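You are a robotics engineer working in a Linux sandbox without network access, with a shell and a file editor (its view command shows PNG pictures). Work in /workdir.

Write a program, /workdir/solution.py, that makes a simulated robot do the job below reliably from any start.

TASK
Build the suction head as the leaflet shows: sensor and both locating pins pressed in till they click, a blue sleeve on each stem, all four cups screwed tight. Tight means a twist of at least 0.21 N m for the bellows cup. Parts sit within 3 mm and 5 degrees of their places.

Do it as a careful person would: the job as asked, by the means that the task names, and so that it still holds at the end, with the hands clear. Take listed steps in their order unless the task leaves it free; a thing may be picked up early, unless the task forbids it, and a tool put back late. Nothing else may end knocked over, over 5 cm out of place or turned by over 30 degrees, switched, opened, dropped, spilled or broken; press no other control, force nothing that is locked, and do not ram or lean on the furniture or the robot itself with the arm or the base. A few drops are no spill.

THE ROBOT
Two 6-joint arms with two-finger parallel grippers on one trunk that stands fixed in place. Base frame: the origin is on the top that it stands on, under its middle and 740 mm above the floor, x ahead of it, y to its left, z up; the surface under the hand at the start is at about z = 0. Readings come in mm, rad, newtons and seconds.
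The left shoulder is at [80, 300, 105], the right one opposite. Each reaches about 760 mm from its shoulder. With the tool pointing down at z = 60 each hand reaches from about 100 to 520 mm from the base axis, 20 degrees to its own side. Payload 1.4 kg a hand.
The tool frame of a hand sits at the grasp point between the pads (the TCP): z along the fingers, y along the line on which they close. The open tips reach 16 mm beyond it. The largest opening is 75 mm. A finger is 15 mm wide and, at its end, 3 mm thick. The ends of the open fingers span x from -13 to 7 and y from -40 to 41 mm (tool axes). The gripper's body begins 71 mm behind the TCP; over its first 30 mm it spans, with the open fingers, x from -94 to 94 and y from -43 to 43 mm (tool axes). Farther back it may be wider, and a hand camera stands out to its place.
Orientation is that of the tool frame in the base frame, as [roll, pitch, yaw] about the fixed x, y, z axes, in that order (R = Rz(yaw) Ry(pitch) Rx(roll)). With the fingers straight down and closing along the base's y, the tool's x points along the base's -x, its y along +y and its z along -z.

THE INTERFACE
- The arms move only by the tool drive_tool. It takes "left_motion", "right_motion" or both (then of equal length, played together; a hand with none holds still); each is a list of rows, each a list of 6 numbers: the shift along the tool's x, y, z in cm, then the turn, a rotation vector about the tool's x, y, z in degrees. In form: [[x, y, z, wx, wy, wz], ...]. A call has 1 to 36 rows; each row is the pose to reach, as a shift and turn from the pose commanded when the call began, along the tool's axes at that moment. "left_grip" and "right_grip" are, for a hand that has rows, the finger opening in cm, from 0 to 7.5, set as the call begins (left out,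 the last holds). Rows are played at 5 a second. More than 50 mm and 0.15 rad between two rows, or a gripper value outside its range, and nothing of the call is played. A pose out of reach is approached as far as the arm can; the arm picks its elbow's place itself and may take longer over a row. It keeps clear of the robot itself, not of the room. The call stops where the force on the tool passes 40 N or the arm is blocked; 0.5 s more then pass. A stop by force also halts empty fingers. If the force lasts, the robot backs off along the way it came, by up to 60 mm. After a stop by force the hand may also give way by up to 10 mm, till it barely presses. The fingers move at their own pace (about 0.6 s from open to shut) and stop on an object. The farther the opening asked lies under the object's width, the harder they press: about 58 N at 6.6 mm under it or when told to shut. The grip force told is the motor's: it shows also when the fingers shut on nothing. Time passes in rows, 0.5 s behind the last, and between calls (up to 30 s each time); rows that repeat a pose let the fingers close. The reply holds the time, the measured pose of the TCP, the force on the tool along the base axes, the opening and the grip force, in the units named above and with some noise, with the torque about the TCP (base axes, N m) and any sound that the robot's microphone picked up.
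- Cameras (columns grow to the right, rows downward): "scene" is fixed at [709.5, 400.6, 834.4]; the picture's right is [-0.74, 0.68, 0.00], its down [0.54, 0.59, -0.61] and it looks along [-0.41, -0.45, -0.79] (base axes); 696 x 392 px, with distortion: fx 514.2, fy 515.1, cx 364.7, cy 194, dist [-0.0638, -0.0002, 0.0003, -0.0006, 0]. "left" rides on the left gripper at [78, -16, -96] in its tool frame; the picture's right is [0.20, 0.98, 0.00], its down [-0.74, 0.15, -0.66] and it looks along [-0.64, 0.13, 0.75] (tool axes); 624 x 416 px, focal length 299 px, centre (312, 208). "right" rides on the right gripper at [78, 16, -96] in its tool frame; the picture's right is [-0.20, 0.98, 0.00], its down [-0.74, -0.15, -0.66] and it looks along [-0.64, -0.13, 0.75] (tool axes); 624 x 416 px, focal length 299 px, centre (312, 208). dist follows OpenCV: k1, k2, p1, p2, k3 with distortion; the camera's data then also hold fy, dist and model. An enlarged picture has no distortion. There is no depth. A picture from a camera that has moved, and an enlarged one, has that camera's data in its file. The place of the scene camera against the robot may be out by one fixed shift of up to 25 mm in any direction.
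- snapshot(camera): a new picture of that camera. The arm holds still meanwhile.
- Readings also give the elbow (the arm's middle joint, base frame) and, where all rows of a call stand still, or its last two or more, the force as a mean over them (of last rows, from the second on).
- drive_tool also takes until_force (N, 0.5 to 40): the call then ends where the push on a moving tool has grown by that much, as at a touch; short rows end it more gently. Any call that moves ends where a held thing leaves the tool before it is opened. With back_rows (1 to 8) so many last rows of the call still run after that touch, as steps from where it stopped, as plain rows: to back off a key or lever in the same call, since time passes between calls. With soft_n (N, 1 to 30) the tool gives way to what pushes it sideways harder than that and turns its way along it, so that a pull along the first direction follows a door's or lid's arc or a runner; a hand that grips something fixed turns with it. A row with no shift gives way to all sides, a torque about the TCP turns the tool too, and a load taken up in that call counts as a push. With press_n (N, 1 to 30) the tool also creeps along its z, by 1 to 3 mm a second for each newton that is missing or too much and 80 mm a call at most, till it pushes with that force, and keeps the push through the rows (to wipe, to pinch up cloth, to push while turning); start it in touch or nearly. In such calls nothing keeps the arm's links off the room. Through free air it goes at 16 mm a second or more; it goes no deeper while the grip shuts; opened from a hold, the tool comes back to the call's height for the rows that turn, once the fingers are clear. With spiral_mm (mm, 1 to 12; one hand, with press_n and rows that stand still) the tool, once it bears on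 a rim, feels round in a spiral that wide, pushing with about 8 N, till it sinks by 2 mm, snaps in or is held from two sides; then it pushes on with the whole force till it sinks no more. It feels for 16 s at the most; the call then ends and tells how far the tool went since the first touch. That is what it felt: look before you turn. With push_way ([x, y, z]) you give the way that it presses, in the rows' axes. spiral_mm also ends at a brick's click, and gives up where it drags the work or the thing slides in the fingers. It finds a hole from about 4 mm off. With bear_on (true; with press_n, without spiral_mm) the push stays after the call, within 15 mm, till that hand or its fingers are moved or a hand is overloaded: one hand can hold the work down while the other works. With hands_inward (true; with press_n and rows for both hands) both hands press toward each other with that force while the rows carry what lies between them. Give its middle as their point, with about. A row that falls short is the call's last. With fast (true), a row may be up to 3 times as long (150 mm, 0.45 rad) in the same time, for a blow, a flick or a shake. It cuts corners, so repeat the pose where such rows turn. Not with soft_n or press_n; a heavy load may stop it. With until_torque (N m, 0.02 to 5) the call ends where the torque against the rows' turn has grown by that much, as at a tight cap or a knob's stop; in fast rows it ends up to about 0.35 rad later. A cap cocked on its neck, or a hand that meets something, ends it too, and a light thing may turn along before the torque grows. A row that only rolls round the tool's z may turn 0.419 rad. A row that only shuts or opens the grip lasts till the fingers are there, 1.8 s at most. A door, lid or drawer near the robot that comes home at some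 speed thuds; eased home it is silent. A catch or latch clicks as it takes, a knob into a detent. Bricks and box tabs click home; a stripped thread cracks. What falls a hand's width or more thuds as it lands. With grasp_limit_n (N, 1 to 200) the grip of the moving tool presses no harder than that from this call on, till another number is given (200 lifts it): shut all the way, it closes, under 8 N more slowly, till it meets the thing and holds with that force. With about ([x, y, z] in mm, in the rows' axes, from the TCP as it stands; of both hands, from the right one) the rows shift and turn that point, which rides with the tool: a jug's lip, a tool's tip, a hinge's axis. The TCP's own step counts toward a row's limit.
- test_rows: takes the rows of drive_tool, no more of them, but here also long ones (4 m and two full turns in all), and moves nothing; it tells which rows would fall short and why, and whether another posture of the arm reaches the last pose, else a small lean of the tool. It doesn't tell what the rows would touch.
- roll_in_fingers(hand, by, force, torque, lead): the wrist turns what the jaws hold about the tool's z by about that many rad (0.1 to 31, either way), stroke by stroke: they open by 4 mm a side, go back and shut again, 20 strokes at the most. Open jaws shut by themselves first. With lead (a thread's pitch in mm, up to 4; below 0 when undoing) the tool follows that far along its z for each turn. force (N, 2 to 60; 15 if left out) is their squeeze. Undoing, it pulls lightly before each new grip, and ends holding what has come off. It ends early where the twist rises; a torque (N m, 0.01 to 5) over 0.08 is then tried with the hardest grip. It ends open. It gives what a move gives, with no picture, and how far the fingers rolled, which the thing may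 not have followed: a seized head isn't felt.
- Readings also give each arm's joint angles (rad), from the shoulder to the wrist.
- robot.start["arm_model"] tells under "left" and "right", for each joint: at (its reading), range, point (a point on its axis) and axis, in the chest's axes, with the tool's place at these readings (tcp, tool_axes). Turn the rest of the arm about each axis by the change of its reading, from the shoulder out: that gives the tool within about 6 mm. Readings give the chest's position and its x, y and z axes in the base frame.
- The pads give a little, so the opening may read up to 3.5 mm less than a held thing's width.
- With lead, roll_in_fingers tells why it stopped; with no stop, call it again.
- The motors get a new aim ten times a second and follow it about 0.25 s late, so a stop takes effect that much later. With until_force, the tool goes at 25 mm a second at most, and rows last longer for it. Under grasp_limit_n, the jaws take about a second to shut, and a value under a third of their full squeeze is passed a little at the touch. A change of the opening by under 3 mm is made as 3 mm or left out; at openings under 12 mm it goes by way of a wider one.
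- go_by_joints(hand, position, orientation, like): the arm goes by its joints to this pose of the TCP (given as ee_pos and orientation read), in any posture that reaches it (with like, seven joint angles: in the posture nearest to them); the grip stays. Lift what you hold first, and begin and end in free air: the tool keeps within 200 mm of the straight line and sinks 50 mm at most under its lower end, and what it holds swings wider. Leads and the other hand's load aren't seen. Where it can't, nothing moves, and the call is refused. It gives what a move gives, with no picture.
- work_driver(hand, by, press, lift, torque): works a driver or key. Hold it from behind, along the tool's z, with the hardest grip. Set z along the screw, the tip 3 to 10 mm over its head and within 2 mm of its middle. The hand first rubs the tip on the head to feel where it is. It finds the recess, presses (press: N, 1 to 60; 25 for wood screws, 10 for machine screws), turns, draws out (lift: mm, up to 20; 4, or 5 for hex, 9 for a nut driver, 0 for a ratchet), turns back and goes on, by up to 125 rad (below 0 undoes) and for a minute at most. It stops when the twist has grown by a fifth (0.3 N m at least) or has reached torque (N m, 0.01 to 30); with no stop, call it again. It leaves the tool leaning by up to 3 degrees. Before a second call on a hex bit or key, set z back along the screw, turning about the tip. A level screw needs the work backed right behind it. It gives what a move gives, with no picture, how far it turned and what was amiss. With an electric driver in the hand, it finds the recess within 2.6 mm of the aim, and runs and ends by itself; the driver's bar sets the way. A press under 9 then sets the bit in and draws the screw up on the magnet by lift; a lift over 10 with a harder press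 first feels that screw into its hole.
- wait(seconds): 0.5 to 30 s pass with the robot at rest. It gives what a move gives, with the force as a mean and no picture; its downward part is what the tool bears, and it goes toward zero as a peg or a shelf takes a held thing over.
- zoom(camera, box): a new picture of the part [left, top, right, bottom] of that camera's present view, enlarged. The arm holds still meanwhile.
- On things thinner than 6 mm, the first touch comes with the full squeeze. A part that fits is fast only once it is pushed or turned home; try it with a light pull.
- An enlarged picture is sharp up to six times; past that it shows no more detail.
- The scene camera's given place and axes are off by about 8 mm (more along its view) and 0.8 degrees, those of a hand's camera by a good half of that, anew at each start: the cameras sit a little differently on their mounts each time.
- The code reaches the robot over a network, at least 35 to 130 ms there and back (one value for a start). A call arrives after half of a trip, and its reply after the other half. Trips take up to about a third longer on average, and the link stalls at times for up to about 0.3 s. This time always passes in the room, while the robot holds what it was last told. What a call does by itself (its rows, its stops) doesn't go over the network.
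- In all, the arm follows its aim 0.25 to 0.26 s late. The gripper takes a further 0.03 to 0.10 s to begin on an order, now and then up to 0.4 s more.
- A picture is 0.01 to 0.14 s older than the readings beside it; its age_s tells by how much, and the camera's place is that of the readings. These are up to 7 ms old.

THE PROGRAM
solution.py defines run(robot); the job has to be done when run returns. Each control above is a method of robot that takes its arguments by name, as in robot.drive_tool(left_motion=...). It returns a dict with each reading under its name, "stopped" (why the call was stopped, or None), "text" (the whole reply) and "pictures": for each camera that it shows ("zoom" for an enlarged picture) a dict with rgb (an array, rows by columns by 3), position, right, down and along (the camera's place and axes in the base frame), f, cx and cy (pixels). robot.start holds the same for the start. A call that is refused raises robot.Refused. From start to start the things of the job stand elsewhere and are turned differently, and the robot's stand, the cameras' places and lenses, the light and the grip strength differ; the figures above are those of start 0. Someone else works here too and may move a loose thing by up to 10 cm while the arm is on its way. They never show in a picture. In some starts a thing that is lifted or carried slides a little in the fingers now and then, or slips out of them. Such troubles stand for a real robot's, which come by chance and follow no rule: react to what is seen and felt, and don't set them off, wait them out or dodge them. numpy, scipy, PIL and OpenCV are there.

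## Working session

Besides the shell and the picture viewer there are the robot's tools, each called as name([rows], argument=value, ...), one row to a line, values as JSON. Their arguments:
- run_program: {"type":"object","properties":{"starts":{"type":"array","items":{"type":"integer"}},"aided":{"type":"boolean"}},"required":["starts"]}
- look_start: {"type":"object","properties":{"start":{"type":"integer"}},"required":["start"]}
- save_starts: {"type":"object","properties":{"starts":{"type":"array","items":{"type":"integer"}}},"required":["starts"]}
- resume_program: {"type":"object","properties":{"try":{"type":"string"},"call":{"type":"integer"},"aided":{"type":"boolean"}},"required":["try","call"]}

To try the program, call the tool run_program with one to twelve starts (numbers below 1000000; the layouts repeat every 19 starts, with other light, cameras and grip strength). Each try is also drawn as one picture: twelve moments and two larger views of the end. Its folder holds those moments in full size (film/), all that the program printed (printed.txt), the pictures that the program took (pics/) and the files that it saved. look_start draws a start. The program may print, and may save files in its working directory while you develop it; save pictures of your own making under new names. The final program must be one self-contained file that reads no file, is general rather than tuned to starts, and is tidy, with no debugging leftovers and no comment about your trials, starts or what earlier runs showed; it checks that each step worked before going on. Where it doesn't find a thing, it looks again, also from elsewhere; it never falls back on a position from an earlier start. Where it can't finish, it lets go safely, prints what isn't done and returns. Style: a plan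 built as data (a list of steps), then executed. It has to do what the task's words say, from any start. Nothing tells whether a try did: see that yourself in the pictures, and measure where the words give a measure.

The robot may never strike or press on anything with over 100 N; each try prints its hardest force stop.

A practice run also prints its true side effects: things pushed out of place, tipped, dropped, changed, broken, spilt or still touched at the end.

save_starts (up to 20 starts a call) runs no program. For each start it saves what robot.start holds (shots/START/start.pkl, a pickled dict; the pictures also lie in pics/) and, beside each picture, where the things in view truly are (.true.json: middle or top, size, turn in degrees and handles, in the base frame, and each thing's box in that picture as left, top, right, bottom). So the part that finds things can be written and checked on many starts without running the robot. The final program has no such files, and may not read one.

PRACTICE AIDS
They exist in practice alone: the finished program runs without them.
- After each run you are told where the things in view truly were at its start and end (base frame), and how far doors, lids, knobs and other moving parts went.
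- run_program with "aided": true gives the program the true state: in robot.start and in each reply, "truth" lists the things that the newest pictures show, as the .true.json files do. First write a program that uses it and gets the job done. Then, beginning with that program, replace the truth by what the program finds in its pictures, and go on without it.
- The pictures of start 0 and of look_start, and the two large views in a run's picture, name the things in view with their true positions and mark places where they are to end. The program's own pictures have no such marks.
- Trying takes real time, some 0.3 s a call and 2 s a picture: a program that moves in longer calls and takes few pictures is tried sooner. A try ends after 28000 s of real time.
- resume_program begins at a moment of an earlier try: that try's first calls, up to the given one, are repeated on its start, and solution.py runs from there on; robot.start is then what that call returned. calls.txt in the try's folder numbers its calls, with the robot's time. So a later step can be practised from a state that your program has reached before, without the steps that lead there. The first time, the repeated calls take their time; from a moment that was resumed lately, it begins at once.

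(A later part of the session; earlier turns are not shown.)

```bash
cd /workdir && for r in runs/032_*; do echo $r; grep -E "found|leaflet|scene|\] plate" $r/log.txt | cut -c1-220 | head -12; done
```

```text
runs/032_start208
[1] found 0.44 0.77 [317. 231.] -90.00 [598. 316.] -90.00
[6] found 0.44 1.00 [317. 231.] -90.00 [598. 304.] -90.00
[6] found 0.83 1.00 [326. 207.] -90.00 [598. 304.] -90.00
[6] found 0.83 1.00 [326. 207.] -90.00 [598. 304.] -90.00
[20] leaflet 0.33 [598. 304.] -90.00
[26] scene 0.81 [  2. -20.] [  5.39 -11.1   -7.87] [0.38 0.5  0.17] 0.98 342 #6
[27] leaflet 0.61 [602. 284.] -90.00
[27] plate [318.25 209.64  58.  ] -90.24 8
runs/032_start224
[1] found 0.94 0.00 [ 371. -216.] -45.00 [490. 200.] 6.00
[6] found 0.94 0.00 [ 371. -216.] -45.00 [490. 200.] 6.00
[6] found 0.94 0.47 [ 371. -216.] -45.00 [506.  44.] -43.50
[6] found 0.94 0.47 [ 371. -216.] -45.00 [506.  44.] -43.50
[9] found 0.94 0.47 [ 371. -216.] -45.00 [506.  44.] -43.50
[9] found 0.94 0.47 [ 371. -216.] -45.00 [506.  44.] -43.50
[12] found 0.94 0.47 [ 371. -216.] -45.00 [506.  44.] -43.50
[12] found 0.94 0.47 [ 371. -216.] -45.00 [506.  44.] -43.50
[15] found 0.94 0.47 [ 371. -216.] -45.00 [506.  44.] -43.50
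[15] found 0.94 0.47 [ 371. -216.] -45.00 [506.  44.] -43.50
[27] leaflet 0.47 [518.  44.] -43.50
[33] scene 0.95 [-10.  26.] [-10.8    5.08 -10.96] [-0.25 -0.58  0.07] 0.87 337 #7
runs/032_start232
[1] found 0.88 0.00 [290.  93.] -90.00 [626. 212.] -3.00
[6] found 0.88 0.96 [290.  93.] -90.00 [554. 172.] -90.00
[6] found 0.88 0.96 [290.  93.] -90.00 [554. 172.] -90.00
[6] found 0.88 0.96 [290.  93.] -90.00 [554. 172.] -90.00
[19] leaflet 0.49 [574. 220.] -90.00
[25] scene 0.87 [26. 26.] [-18.41   5.13  -4.6 ] [-0.58 -0.86 -0.3 ] 0.97 376 #7
[26] leaflet 0.58 [574. 220.] -90.00
[26] plate [318.22 107.14  58.  ] -90.20 8
runs/032_start263
[1] found 0.39 0.64 [ 356. -210.] -46.50 [454. -24.] -57.00
[6] found 0.39 0.65 [ 356. -210.] -46.50 [454. -24.] -57.00
[6] found 0.39 0.65 [ 356. -210.] -46.50 [454. -24.] -57.00
[6] found 0.39 0.65 [ 356. -210.] -46.50 [454. -24.] -57.00
[9] found 0.39 0.65 [ 356. -210.] -46.50 [454. -24.] -57.00
[9] found 0.76 0.65 [ 365. -192.] -40.50 [454. -24.] -57.00
[21] leaflet 0.39 [454. -12.] -51.00
[27] scene 0.39 [ 2. 18.] [ 3.68 10.1   0.78] [ 0.29 -0.84 -0.06] 0.89 109 #6
[28] leaflet 0.41 [454.  -4.] -57.00
[28] plate [ 358.46 -192.3    58.  ] -44.46 10
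runs/032_start270
[1] found 0.75 0.64 [338.  84.] -85.50 [586. 160.] -85.50
[14] leaflet 0.52 [570. 224.] -88.50
[20] scene 0.74 [-18.  24.] [14.06 -1.63 15.8 ] [-0.42 -0.36  0.11] 0.58 225 #7
[21] plate [319.12 108.62  58.  ] -89.71 0
runs/032_start285
[1] found 0.98 0.46 [359. -81.] 180.00 [ 442. -360.] -178.50
[6] found 0.98 0.92 [359. -81.] 180.00 [ 430. -368.] -175.50
[6] found 0.98 0.92 [359. -81.] 180.00 [ 430. -368.] -175.50
[6] found 0.98 0.92 [359. -81.] 180.00 [ 430. -368.] -175.50
[19] leaflet 0.36 [ 474. -344.] -178.50
[25] scene 0.96 [ 0. 14.] [ 9.52 -5.02  9.88] [-0.61  0.1   0.09] 0.83 321 #7
[26] leaflet 0.54 [ 442. -348.] -175.50
[26] plate [359.91 -67.68  58.  ] -179.68 11
runs/032_start289
[1] found 0.35 0.60 [302. 141.] -90.00 [554. 256.] -90.00
[6] found 0.61 0.60 [302. 135.] -88.50 [554. 256.] -90.00
[6] found 0.63 0.60 [347. 111.] -79.50 [554. 256.] -90.00
[6] found 0.63 0.60 [347. 111.] -79.50 [554. 256.] -90.00
[18] leaflet 0.45 [566. 228.] -88.50
[24] scene 0.96 [ 16. -28.] [-0.4  -5.18  1.28] [0.43 0.11 0.93] 0.93 341 #7
[25] leaflet 0.51 [570. 212.] -90.00
[25] plate [318.88 107.66  58.  ] -89.96 8
runs/032_start308
[1] found 0.85 0.58 [296. 162.] -90.00 [546. 256.] -88.50
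[6] found 0.85 0.87 [296. 162.] -90.00 [542. 264.] -88.50
[6] found 0.85 0.87 [296. 162.] -90.00 [542. 264.] -88.50
[6] found 0.85 0.87 [296. 162.] -90.00 [542. 264.] -88.50
[19] leaflet 0.52 [570. 224.] -88.50
[25] scene 0.84 [ 24. -60.] [ 47.75 -26.64  34.18] [-0.33 -2.13  0.43] 0.46 177 #7
[26] leaflet 0.51 [574. 200.] -88.50
[26] plate [319.25 108.5   58.  ] -89.71 4
```

```bash
cd /workdir && python build.py dv.py && cp -r src src_033 && cat src/a_base.py src/b_shapes.py src/c_things.py src/d_vision.py
```

```text
"""Builds the suction head: sensor, two locating pins, four sleeves, four cups.

Lengths are in mm and angles in rad. A pose is a 4 x 4 matrix. Every part is found with the
scene camera, measured with the hand camera before the grip and again in the fingers, and
lined up with the plate as the same camera sees it.
"""
import functools
import itertools
import re
from contextlib import suppress
from dataclasses import dataclass

import cv2
import numpy as np
from scipy.sparse.csgraph import dijkstra
from scipy.spatial.transform import Rotation

UP = np.array([0.0, 0.0, 1.0])
DEG = np.pi / 180


class Setback(Exception):
    """An attempt that did not work; it may be made again."""


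class Stop(Setback):
    """A move that ended before its last row."""


# ---------------------------------------------------------------- poses

def turn(axis, angle):
    """Rotation matrix about the x, y or z axis."""
    c, s = np.cos(angle), np.sin(angle)
    return np.array({"x": [[1, 0, 0], [0, c, -s], [0, s, c]],
                     "y": [[c, 0, s], [0, 1, 0], [-s, 0, c]],
                     "z": [[c, -s, 0], [s, c, 0], [0, 0, 1]]}[axis])


def pose(position=(0, 0, 0), axes=None):
    matrix = np.eye(4)
    matrix[:3, 3] = position
    if axes is not None:
        matrix[:3, :3] = axes
    return matrix


def small_pose(six):
    """Pose from a shift and a rotation vector."""
    return pose(six[:3], cv2.Rodrigues(np.array(six[3:], float))[0])


def six_of(matrix):
    return np.r_[matrix[:3, 3], Rotation.from_matrix(matrix[:3, :3]).as_rotvec()]


def inverse(matrix):
    return pose(-matrix[:3, :3].T @ matrix[:3, 3], matrix[:3, :3].T)


def apply(matrix, points):
    return np.asarray(points, float) @ matrix[:3, :3].T + matrix[:3, 3]


def shifted(matrix, offset):
    return pose(matrix[:3, 3] + offset, matrix[:3, :3])


def flat_pose(x, y, yaw=0.0, z=0.0):
    return pose((x, y, z), turn("z", yaw))


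def bearing(vector):
    return np.arctan2(vector[1], vector[0])


def norm(vector):
    return np.linalg.norm(vector, axis=-1)


def unit(vector):
    return vector / np.maximum(norm(vector), 1e-9)[..., None]


def wrapped(angle):
    return (angle + np.pi) % (2 * np.pi) - np.pi


def jacobian(function, x, step=1e-4):
    value = function(x)
    return value, np.stack([(function(x + step * e) - value) / step for e in np.eye(len(x))], -1)


# ---------------------------------------------------------------- shapes

def ring(radius, height, spacing, centre=(0, 0)):
    """Points and tangents of a level circle."""
    count = max(12, int(2 * np.pi * radius / spacing))
    angle = np.arange(count) * 2 * np.pi / count
    c, s = np.cos(angle), np.sin(angle)
    return (np.c_[centre[0] + radius * c, centre[1] + radius * s, np.full(count, height)],
            np.c_[-s, c, np.zeros(count)])


def line(start, end, spacing):
    """Points and tangents of a straight edge."""
    start, end = np.asarray(start, float), np.asarray(end, float)
    count = max(2, int(norm(end - start) / spacing))
    share = (np.arange(count)[:, None] + 0.5) / count
    return start + share * (end - start), np.tile(unit(end - start), (count, 1))


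def joined(edges):
    return np.vstack([e[0] for e in edges]), np.vstack([e[1] for e in edges])


class Turned:
    """A turned part: its outline is (radius, height) pairs from the foot upward."""

    def __init__(self, outline, rings, flanks):
        self.outline = np.array(outline, float)
        self.rings, self.flanks = rings, flanks
        self.radius, self.height = self.outline.max(0)

    def edges(self, eye, spacing=1.5):
        """The rims and flanks that show from the eye, in the part's own frame."""
        found = [ring(r, h, spacing) for r, h in self.rings]
        for index in self.flanks:
            (r0, h0), (r1, h1) = self.outline[index:index + 2]
            cosine = (r0 + (r1 - r0) / (h1 - h0) * (eye[2] - h0)) / max(norm(eye[:2]), 1e-6)
            for side in (-1, 1) if abs(cosine) < 1 else ():
                out = turn("z", bearing(eye) + side * np.arccos(cosine))[:, 0]
                found.append(line(out * r0 + UP * h0, out * r1 + UP * h1, spacing))
        points, tangents = joined(found)
        shown = ~self.hides(points, eye, -0.12)
        return points[shown], tangents[shown]

    def hides(self, points, eye, margin):
        """Which points the part, grown by the margin, covers as seen from the eye."""
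        rays = unit(eye - points)
        middle = np.sum((UP * self.height / 2 - points) * rays, 1)
        span = np.hypot(self.radius, self.height / 2) + margin
        hidden = norm(points + middle[:, None] * rays - UP * self.height / 2) < span
        along = np.maximum(middle[hidden, None] + np.linspace(-span, span, 64), 0.6)
        walk = points[hidden, None] + along[..., None] * rays[hidden, None]
        level = walk[..., 2]
        wall = np.interp(level, self.outline[:, 1], self.outline[:, 0]) + margin
        inside = (norm(walk[..., :2]) < wall) & (level > -margin) & (level < self.height + margin)
        hidden[hidden] = inside.any(1)
        return hidden

    def hull(self, low=0.0, high=99.0):
        """Points on the surface between two heights."""
        return np.vstack([ring(r, h, 3)[0] for r, h in self.outline if low <= h <= high])


class Slab:
    """A flat block with holes; its frame lies in the middle of its top."""

    def __init__(self, half_length, half_width, thickness, holes):
        self.half = np.array([half_length, half_width])
        self.thickness, self.holes = thickness, holes
        self.corners = np.array([(1, 1, 0), (-1, 1, 0), (-1, -1, 0), (1, -1, 0)]) * [*self.half, 0]

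    def edges(self, eye, spacing=3.0):
        found = [ring(radius, 0, spacing / 2, centre) for centre, radius in self.holes]
        for start, end in zip(self.corners, np.roll(self.corners, -1, 0)):
            outside = (eye - start) @ unit(np.cross(end - start, UP))
            face = outside * self.thickness / eye[2]
            if face > 0:
                found.append(line(start - UP * self.thickness, end - UP * self.thickness, spacing))
            if face <= 0 or face > 2.5:
                found.append(line(start, end, spacing))
        return joined(found)

    def hides(self, points, eye, margin):
        rays = eye - points
        low, high = np.r_[-self.half, -self.thickness] - margin, np.r_[self.half, 0] + margin
        with np.errstate(divide="ignore", invalid="ignore"):
            a, b = (low - points) / rays, (high - points) / rays
        return np.maximum(np.minimum(a, b).max(1), 0) < np.maximum(a, b).min(1)

    def hull(self):
        return np.vstack([self.corners, self.corners - UP * self.thickness])


class Group:
    """Shapes at fixed poses in one frame; they hide each other, as do the screens."""

    def __init__(self, members, screens=()):
        self.members, self.screens = list(members), list(screens)

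    def edges(self, eye):
        found = []
        for index, (shape, place) in enumerate(self.members):
            points, tangents = shape.edges(apply(inverse(place), eye))
            points, tangents = apply(place, points), tangents @ place[:3, :3].T
            others = [m for k, m in enumerate(self.members) if k != index and isinstance(m[0], Turned)]
            for other, at in others + self.screens:
                back = inverse(at)
                shown = ~other.hides(apply(back, points), apply(back, eye), 0.8)
                points, tangents = points[shown], tangents[shown]
            found.append((points, tangents))
        return joined(found)


# ---------------------------------------------------------------- the things of the job

SLEEVE = Turned([(10.5, 0), (10.5, 22)], rings=[(10.5, 0), (10.5, 22), (4.5, 22)], flanks=[0])
SENSOR = Turned([(8, 0), (9, 1), (9, 11.99), (12, 12), (12, 49.5), (10.6, 49.51), (10.6, 55), (9.5, 56)],
                rings=[(9, 1), (12, 12), (12, 49.5), (10.6, 55)], flanks=[1, 3])
PIN = Turned([(4.5, 0), (6, 2), (6, 11.99), (9, 12), (9, 42), (3, 58)],
             rings=[(6, 2), (9, 12), (3, 58)], flanks=[1, 3, 4])
CUP = Turned([(15.9, 0), (15.9, 14.2), (9, 14.21), (12.9, 17.9), (9, 22), (12.9, 26), (9, 30), (14.8, 36.6),
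              (14.8, 37.4)], rings=[(15.9, 0), (15.9, 14.2), (12.9, 17.9), (12.9, 26), (14.8, 37.1)], flanks=[0])
STEM = Turned([(3.95, 0), (3.95, 29.4), (3.3, 30)], rings=[(3.95, 0), (3.3, 30)], flanks=[0])
PLATE_TOP = 58.0
STEM_PLACES = [(x, y) for x in (-68, 68) for y in (-36, 36)]
PIN_PLACES = [(0, -42), (0, 42)]
PLATE = Slab(92, 58, 15.3, [((0, 0), 9.3)] + [(seat, 6.3) for seat in PIN_PLACES])
PLATE_BLOCK = Slab(91, 57, 19, [])
FLANGE = Turned([(50, 0), (50, 10), (36, 10.01), (36, 39)], rings=[], flanks=[])
FITTING = np.array([(x, y, z) for x in (90, 116) for y in (-8, 8) for z in (-16, 0)], float)
HOLDER_TOP, HOLDER_DEPTH = 20.0, 12.0
HOLDER = Slab(80, 28, 20, [((0, 0), 9.3), ((-55, 0), 6.3), ((55, 0), 6.3)])
HOLDER_SLOTS = [-55.0, 0.0, 55.0]
BOARD = pose((0, -96.5, 0), turn("x", np.arctan2(265, 134.5)))
BOARD_HEIGHT = 297
DRAWINGS = [(-147, 198, 80, 34, 1.0), (-49, 198, 80, 34, 0.5), (49, 198, 80, 34, 0.5), (148, 198, 80, 34, 0.5),
            (-148, 42, 70, 30, 0.3), (-25, 55, 100, 40, 0.7), (121, 66, 126, 83, 1.0)]
LEAFLET_FACES = [((1, 0, 0), 210), ((-1, 0, 0), 210), ((0, -0.892, 0.452), 86), ((0, 0.976, 0.217), 94), (UP, 265)]
LEAFLET_CORNERS = np.array([(x, y, z) for x in (-210, 210) for y, z in ((-96.5, 0), (38, 265), (96.5, 0))])
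MAST = np.array([(*point, 30) for point in np.linspace((0, 0, 70), (-148, 0, 555), 14)]
                + [(0, 0, 25, 48), (-150, 0, 605, 32), (-115, -48, 655, 38), (-115, 10, 655, 38)])


@dataclass(frozen=True)
class Kind:
    """A kind of part. Its foot meets its seat at the height mouth over the plate and ends at home."""
    name: str
    shape: Turned
    width: float
    hold: float
    mouth: float
    home: float

    def resting(self, spot, heading=0.0, tip=0.0):
        """The pose of such a part that rests with its middle over the spot, tipped toward the heading."""
        axes, (radii, heights) = turn("z", heading) @ turn("y", tip), self.shape.outline.T
        lowest = (heights * np.cos(tip) - radii * abs(np.sin(tip))).min()
        return pose(spot - axes[:, 2] * (1, 1, 0) * self.shape.height / 2 - UP * lowest, axes)


SENSORS = Kind("sensor", SENSOR, width=24, hold=28, mouth=0, home=-12)
PINS = Kind("locating pin", PIN, width=18, hold=27, mouth=0, home=-12)
SLEEVES = Kind("sleeve", SLEEVE, width=21, hold=11, mouth=30, home=0)
CUPS = Kind("cup", CUP, width=31, hold=8, mouth=30, home=22)


class Fingers:
    """The two fingers at an opening, in the tool's frame."""

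    TIP = 16.0

    def __init__(self, opening):
        self.opening = opening

    def corner(self, side, x, outward, z):
        return np.array([x, side * (self.opening / 2 + outward), z])

    def edges(self, eye):
        outer = [(7, 2.5, 14), (7, 7.0, -12.1), (7, 18.4, -40)]
        inner = [(7, 2.5, 14), (7, 0, 16), (-4.8, 0, 16), (-16.8, 0, 2.6), (-43.2, 0, -35)]
        return joined([line(self.corner(side, *a), self.corner(side, *b), 1.5)
                       for side in (-1, 1) for path in (outer, inner) for a, b in zip(path, path[1:])])

    def hulls(self):
        """Convex pieces that cover the fingers and the body behind them."""
        tip = [(7, 0, 16), (7, 3, 16), (-5, 0, 16), (-5, 3, 16)]
        waist = [(7, 0, -12), (7, 7, -12), (-28, 0, -12), (-28, 7, -12)]
        root = [(x, outward, z) for x in (8, -60) for outward in (0, 25) for z in (-50, -64)]
        body = [(x, y, z) for x in (10, -94) for y in (-65, 65) for z in (-54, -75)]
        return [np.array([self.corner(side, *p) for p in piece])
                for side in (-1, 1) for piece in (tip + waist, waist + root)] + [np.array(body, float)]


# ---------------------------------------------------------------- pictures

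def picture_from(robot, camera, box=None):
    if box is None:
        return robot.snapshot(camera=camera)["pictures"][camera]
    return robot.zoom(camera=camera, box=box)["pictures"]["zoom"]


class View:
    """One picture with its camera's data. Points are in the camera's frame unless named as room points."""

    def __init__(self, picture):
        self.rgb = np.ascontiguousarray(picture["rgb"][..., :3])
        self.f, self.centre = picture["f"], np.array([picture["cx"], picture["cy"]]) - 0.5
        if picture.get("dist") is not None:
            lens = np.array([[self.f, 0, self.centre[0]],
                             [0, picture.get("fy", self.f), self.centre[1]], [0, 0, 1]])
            ideal = np.array([[self.f, 0, self.centre[0]], [0, self.f, self.centre[1]], [0, 0, 1]])
            self.rgb = cv2.undistort(self.rgb, lens, np.array(picture["dist"], float), None, ideal)
        u, _, v = np.linalg.svd(np.array([picture["right"], picture["down"], picture["along"]]).T)
        self.told = self.camera = pose(picture["position"], u @ v)
        self.size = np.array(self.rgb.shape[1::-1])
        self.smooth = cv2.GaussianBlur(self.rgb.astype(np.float32), (0, 0), 0.9)
        self.slopes = None
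        self.blocked = np.zeros(self.rgb.shape[:2], np.uint8)

    def ratio(self, upper, lower):
        """The logarithm of one colour channel over another."""
        return np.log((self.smooth[..., upper] + 8) / (self.smooth[..., lower] + 8))

    def orange(self):
        return np.clip((self.ratio(0, 2) - 0.35) / 0.5, 0, 1)

    def coarse(self, feature, shrink):
        """A smaller view that shows a feature, 0 to 1, in place of the colours."""
        size = tuple(int(v) for v in self.size // shrink)
        crop = (slice(size[1] * shrink), slice(size[0] * shrink))
        grey = cv2.resize(np.float32(feature[crop]) * 40, size, interpolation=cv2.INTER_AREA)
        cx, cy = (self.centre + 0.5) / shrink
        right, down, along, position = self.told[:3].T
        view = View(dict(rgb=np.dstack([grey] * 3), f=self.f / shrink, cx=cx, cy=cy,
                         right=right, down=down, along=along, position=position))
        view.blocked = cv2.dilate(cv2.resize(self.blocked[crop], size), np.ones((3, 3), np.uint8))
        return view

    def pixels(self, points):
        return points[..., :2] / np.maximum(points[..., 2:], 1.0) * self.f + self.centre

    def local(self, room_points):
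        return apply(inverse(self.camera), room_points)

    def sample(self, image, pixels):
        table = np.ascontiguousarray(pixels, np.float32).reshape(len(pixels), -1, 2)
        found = np.concatenate([cv2.remap(image, table[k:k + 30000], None, cv2.INTER_LINEAR,
                                          borderMode=cv2.BORDER_REPLICATE) for k in range(0, len(table), 30000)])
        return found.reshape(pixels.shape[:-1] + image.shape[2:])

    def read(self, feature, room_points):
        """The feature at the room points; 0 where they are out of view."""
        seen = self.local(room_points)
        pixels = self.pixels(seen)
        inside = ((pixels > 1) & (pixels < self.size - 2)).all(-1) & (seen[..., 2] > 40)
        return self.sample(np.float32(feature), pixels) * inside

    def is_open(self, pixels):
        """Which pixels lie in the picture and not on the robot."""
        inside = ((pixels > 3) & (pixels < self.size - 4)).all(-1)
        cell = np.clip(pixels, 0, self.size - 1).astype(int)
        return inside & (self.blocked[cell[..., 1], cell[..., 0]] == 0)

    def covered_by(self, room_points, grow=0.0):
        """Which pixels the hull of the points covers, grown by some pixels."""
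        seen, mask = self.local(room_points), np.zeros_like(self.blocked)
        if seen[:, 2].max() > 1:
            corners = cv2.convexHull(np.clip(self.pixels(seen) * 16, -2e5, 2e5).astype(np.int32))
            cv2.fillConvexPoly(mask, corners, 1, shift=4)
            cv2.polylines(mask, [corners], True, 1, max(1, int(2 * grow)), shift=4)
        return mask

    def block(self, room_points, grow=2.0):
        self.blocked |= self.covered_by(room_points, grow)

    def box_round(self, room_points, margin=12):
        """The box of the picture that shows these points."""
        pixels = self.pixels(self.local(room_points))
        half = self.size * np.clip(((np.ptp(pixels, axis=0) / 2 + margin) / self.size).max(), 0.1, 0.5)
        middle = np.clip((pixels.min(0) + pixels.max(0)) / 2, half, self.size - half)
        return [int(v) for v in (*(middle - half), *(middle + half))]

    def block_balls(self, balls, grow):
        for centre, radius in zip(self.local(balls[:, :3]), balls[:, 3] + grow):
            pixel = self.pixels(centre)
            if centre[2] > radius and np.abs(pixel).max() < 3000:
                cv2.circle(self.blocked, (int(pixel[0]), int(pixel[1])), int(self.f * radius / centre[2]), 1, -1)

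    def outline(self, place, points, tangents):
        """Pixels and normals of a shape's edges, and which of them can be seen."""
        seen = apply(place, points)
        pixels = self.pixels(seen)
        along = unit(self.pixels(apply(place, points + 0.1 * tangents)) - pixels)
        return pixels, np.c_[-along[:, 1], along[:, 0]], self.is_open(pixels) & (seen[:, 2] > 15)

    def edge_score(self, pixels, normals):
        """How plainly the picture shows edges with these normals at these pixels, 0 to 1."""
        if self.slopes is None:
            soft = cv2.GaussianBlur(self.smooth, (0, 0), 0.9)
            du, dv = (cv2.Sobel(soft, cv2.CV_32F, *order) / 8 for order in ((1, 0), (0, 1)))
            self.slopes = np.dstack([(du * du).sum(2), (du * dv).sum(2), (dv * dv).sum(2)])
        uu, uv, vv = np.moveaxis(self.sample(self.slopes, pixels), -1, 0)
        a, b = normals.T
        across = np.sqrt(np.maximum(a * a * uu + 2 * a * b * uv + b * b * vv, 0))
        along = np.sqrt(np.maximum(uu + vv - across ** 2, 0))
        return np.maximum(across - 1.5 * along, 0) / (across + 2.5)

    def nearest_edges(self, pixels, normals, reach):
        """Offsets along the normals to the colour edges within reach, and their strengths."""
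        steps = np.arange(-reach - 1, reach + 1.01, 0.5)
        across = pixels[:, None] + steps[:, None] * normals[:, None]
        sideways = np.c_[normals[:, 1], -normals[:, 0]][:, None]
        colour = sum(self.sample(self.smooth, across + k * sideways) for k in (-1.2, 0, 1.2)) / 3
        slope, steps = norm(colour[:, 2:] - colour[:, :-2]), steps[1:-1]
        peak = np.zeros(slope.shape, bool)
        peak[:, 1:-1] = (slope[:, 1:-1] >= slope[:, 2:]) & (slope[:, 1:-1] > slope[:, :-2])
        merit = peak * np.sqrt(slope) * np.exp(-0.5 * (steps / (0.7 * reach)) ** 2)
        best, row = np.clip(merit.argmax(1), 1, len(steps) - 2), np.arange(len(pixels))
        before, top, after = slope[row, best - 1], slope[row, best], slope[row, best + 1]
        fine = np.clip(0.25 * (before - after) / np.minimum(before - 2 * top + after, -1e-6), -0.5, 0.5)
        return steps[best] + fine, top * peak[row, best]


@dataclass
class Fit:
    """A shape's place, how many of its edge points the pictures show, and how many of these lie on an edge."""
    x: np.ndarray
    place: np.ndarray
    shown: int
    count: int

    @property
    def share(self):
        return self.count / max(self.shown, 1)


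def fit_edges(views, shape, place_of, x, prior, spread, reaches=(5, 3, 2, 1.5), shows=None):
    """Moves a shape until its edges lie on those of the pictures, all taken from one place.

    place_of(x) is the shape's pose in the camera's frame; x is expected at prior +- spread.
    """
    x, stiffness = np.array(x, float), np.diag(1 / np.square(spread))
    for reach in reaches:
        place = place_of(x)
        points, tangents = shape.edges(inverse(place)[:3, 3])
        if shows is not None:
            shown = shows(apply(place, points))
            points, tangents = points[shown], tangents[shown]
        rows, gaps, strengths = [np.zeros((0, len(x)))], [[]], [[]]
        for view in views:
            pixels, normals, shown = view.outline(place, points, tangents)
            if shown.any():
                gap, strength = view.nearest_edges(pixels[shown], normals[shown], reach)
                slope = jacobian(lambda y: view.pixels(apply(place_of(y), points[shown])), x)[1]
                rows.append(np.einsum("ni,nik->nk", normals[shown], slope))
                gaps.append(gap)
                strengths.append(strength)
        rows, gaps, strengths = np.vstack(rows), np.concatenate(gaps), np.concatenate(strengths)
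        trust = strengths ** 2 / (strengths ** 2 + 3.0 ** 2)
        step = np.zeros(len(x))
        for scale in (1.0, 0.6, 0.4, 0.3, 0.3):
            weight = trust / (1 + ((gaps - rows @ step) / (scale * reach)) ** 2) ** 2 / 0.6 ** 2
            information = rows.T @ (weight[:, None] * rows)
            step = np.linalg.solve(information + stiffness, rows.T @ (weight * gaps) + stiffness @ (prior - x))
        x += step
    met = (np.abs(gaps - rows @ step) < 0.8) & (strengths > 1.5)
    return Fit(x, place_of(x), len(met), int(met.sum()))


def grid(*spans):
    """All combinations of steps; a span is (half range, step), or 0 for none."""
    steps = [np.arange(-int(s[0] / s[1]), int(s[0] / s[1]) + 1) * s[1] if s else [0.0] for s in spans]
    return np.stack(np.meshgrid(*steps), -1).reshape(-1, len(spans))


def find_edges(views, shape, place_of, prior, spread, trials, reaches=(4, 3, 2, 1.5), shows=None, keep=3):
    """Like fit_edges, but begins at the most promising of many trial offsets from the prior."""
    view, prior, place = views[0], np.array(prior, float), place_of(np.array(prior, float))
    points, tangents = shape.edges(inverse(place)[:3, 3])
    _, normals, shown = view.outline(place, points, tangents)
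    if shows is not None:
        shown &= shows(apply(place, points))
    chosen = np.flatnonzero(shown)[::1 + shown.sum() // 250]
    starts = [prior]
    if len(chosen) > 10:
        pixels, slope = jacobian(lambda x: view.pixels(apply(place_of(x), points[chosen])), prior)
        moved = pixels + np.einsum("nik,tk->tni", slope, trials)
        score = view.edge_score(moved, normals[chosen]).mean(1)
        score -= 0.003 * np.sum((trials / spread) ** 2, 1)
        starts = []
        while len(starts) < keep and score.max() > -1:
            best = score.argmax()
            starts.append(prior + trials[best])
            score[np.abs(moved[:, ::8] - moved[best, ::8]).max((1, 2)) < 4] = -9
    fits = [fit_edges(views, shape, place_of, x, prior, spread, reaches, shows) for x in starts]
    return max(fits, key=lambda f: f.share - 0.003 * np.sum(((f.x - prior) / spread) ** 2))
```

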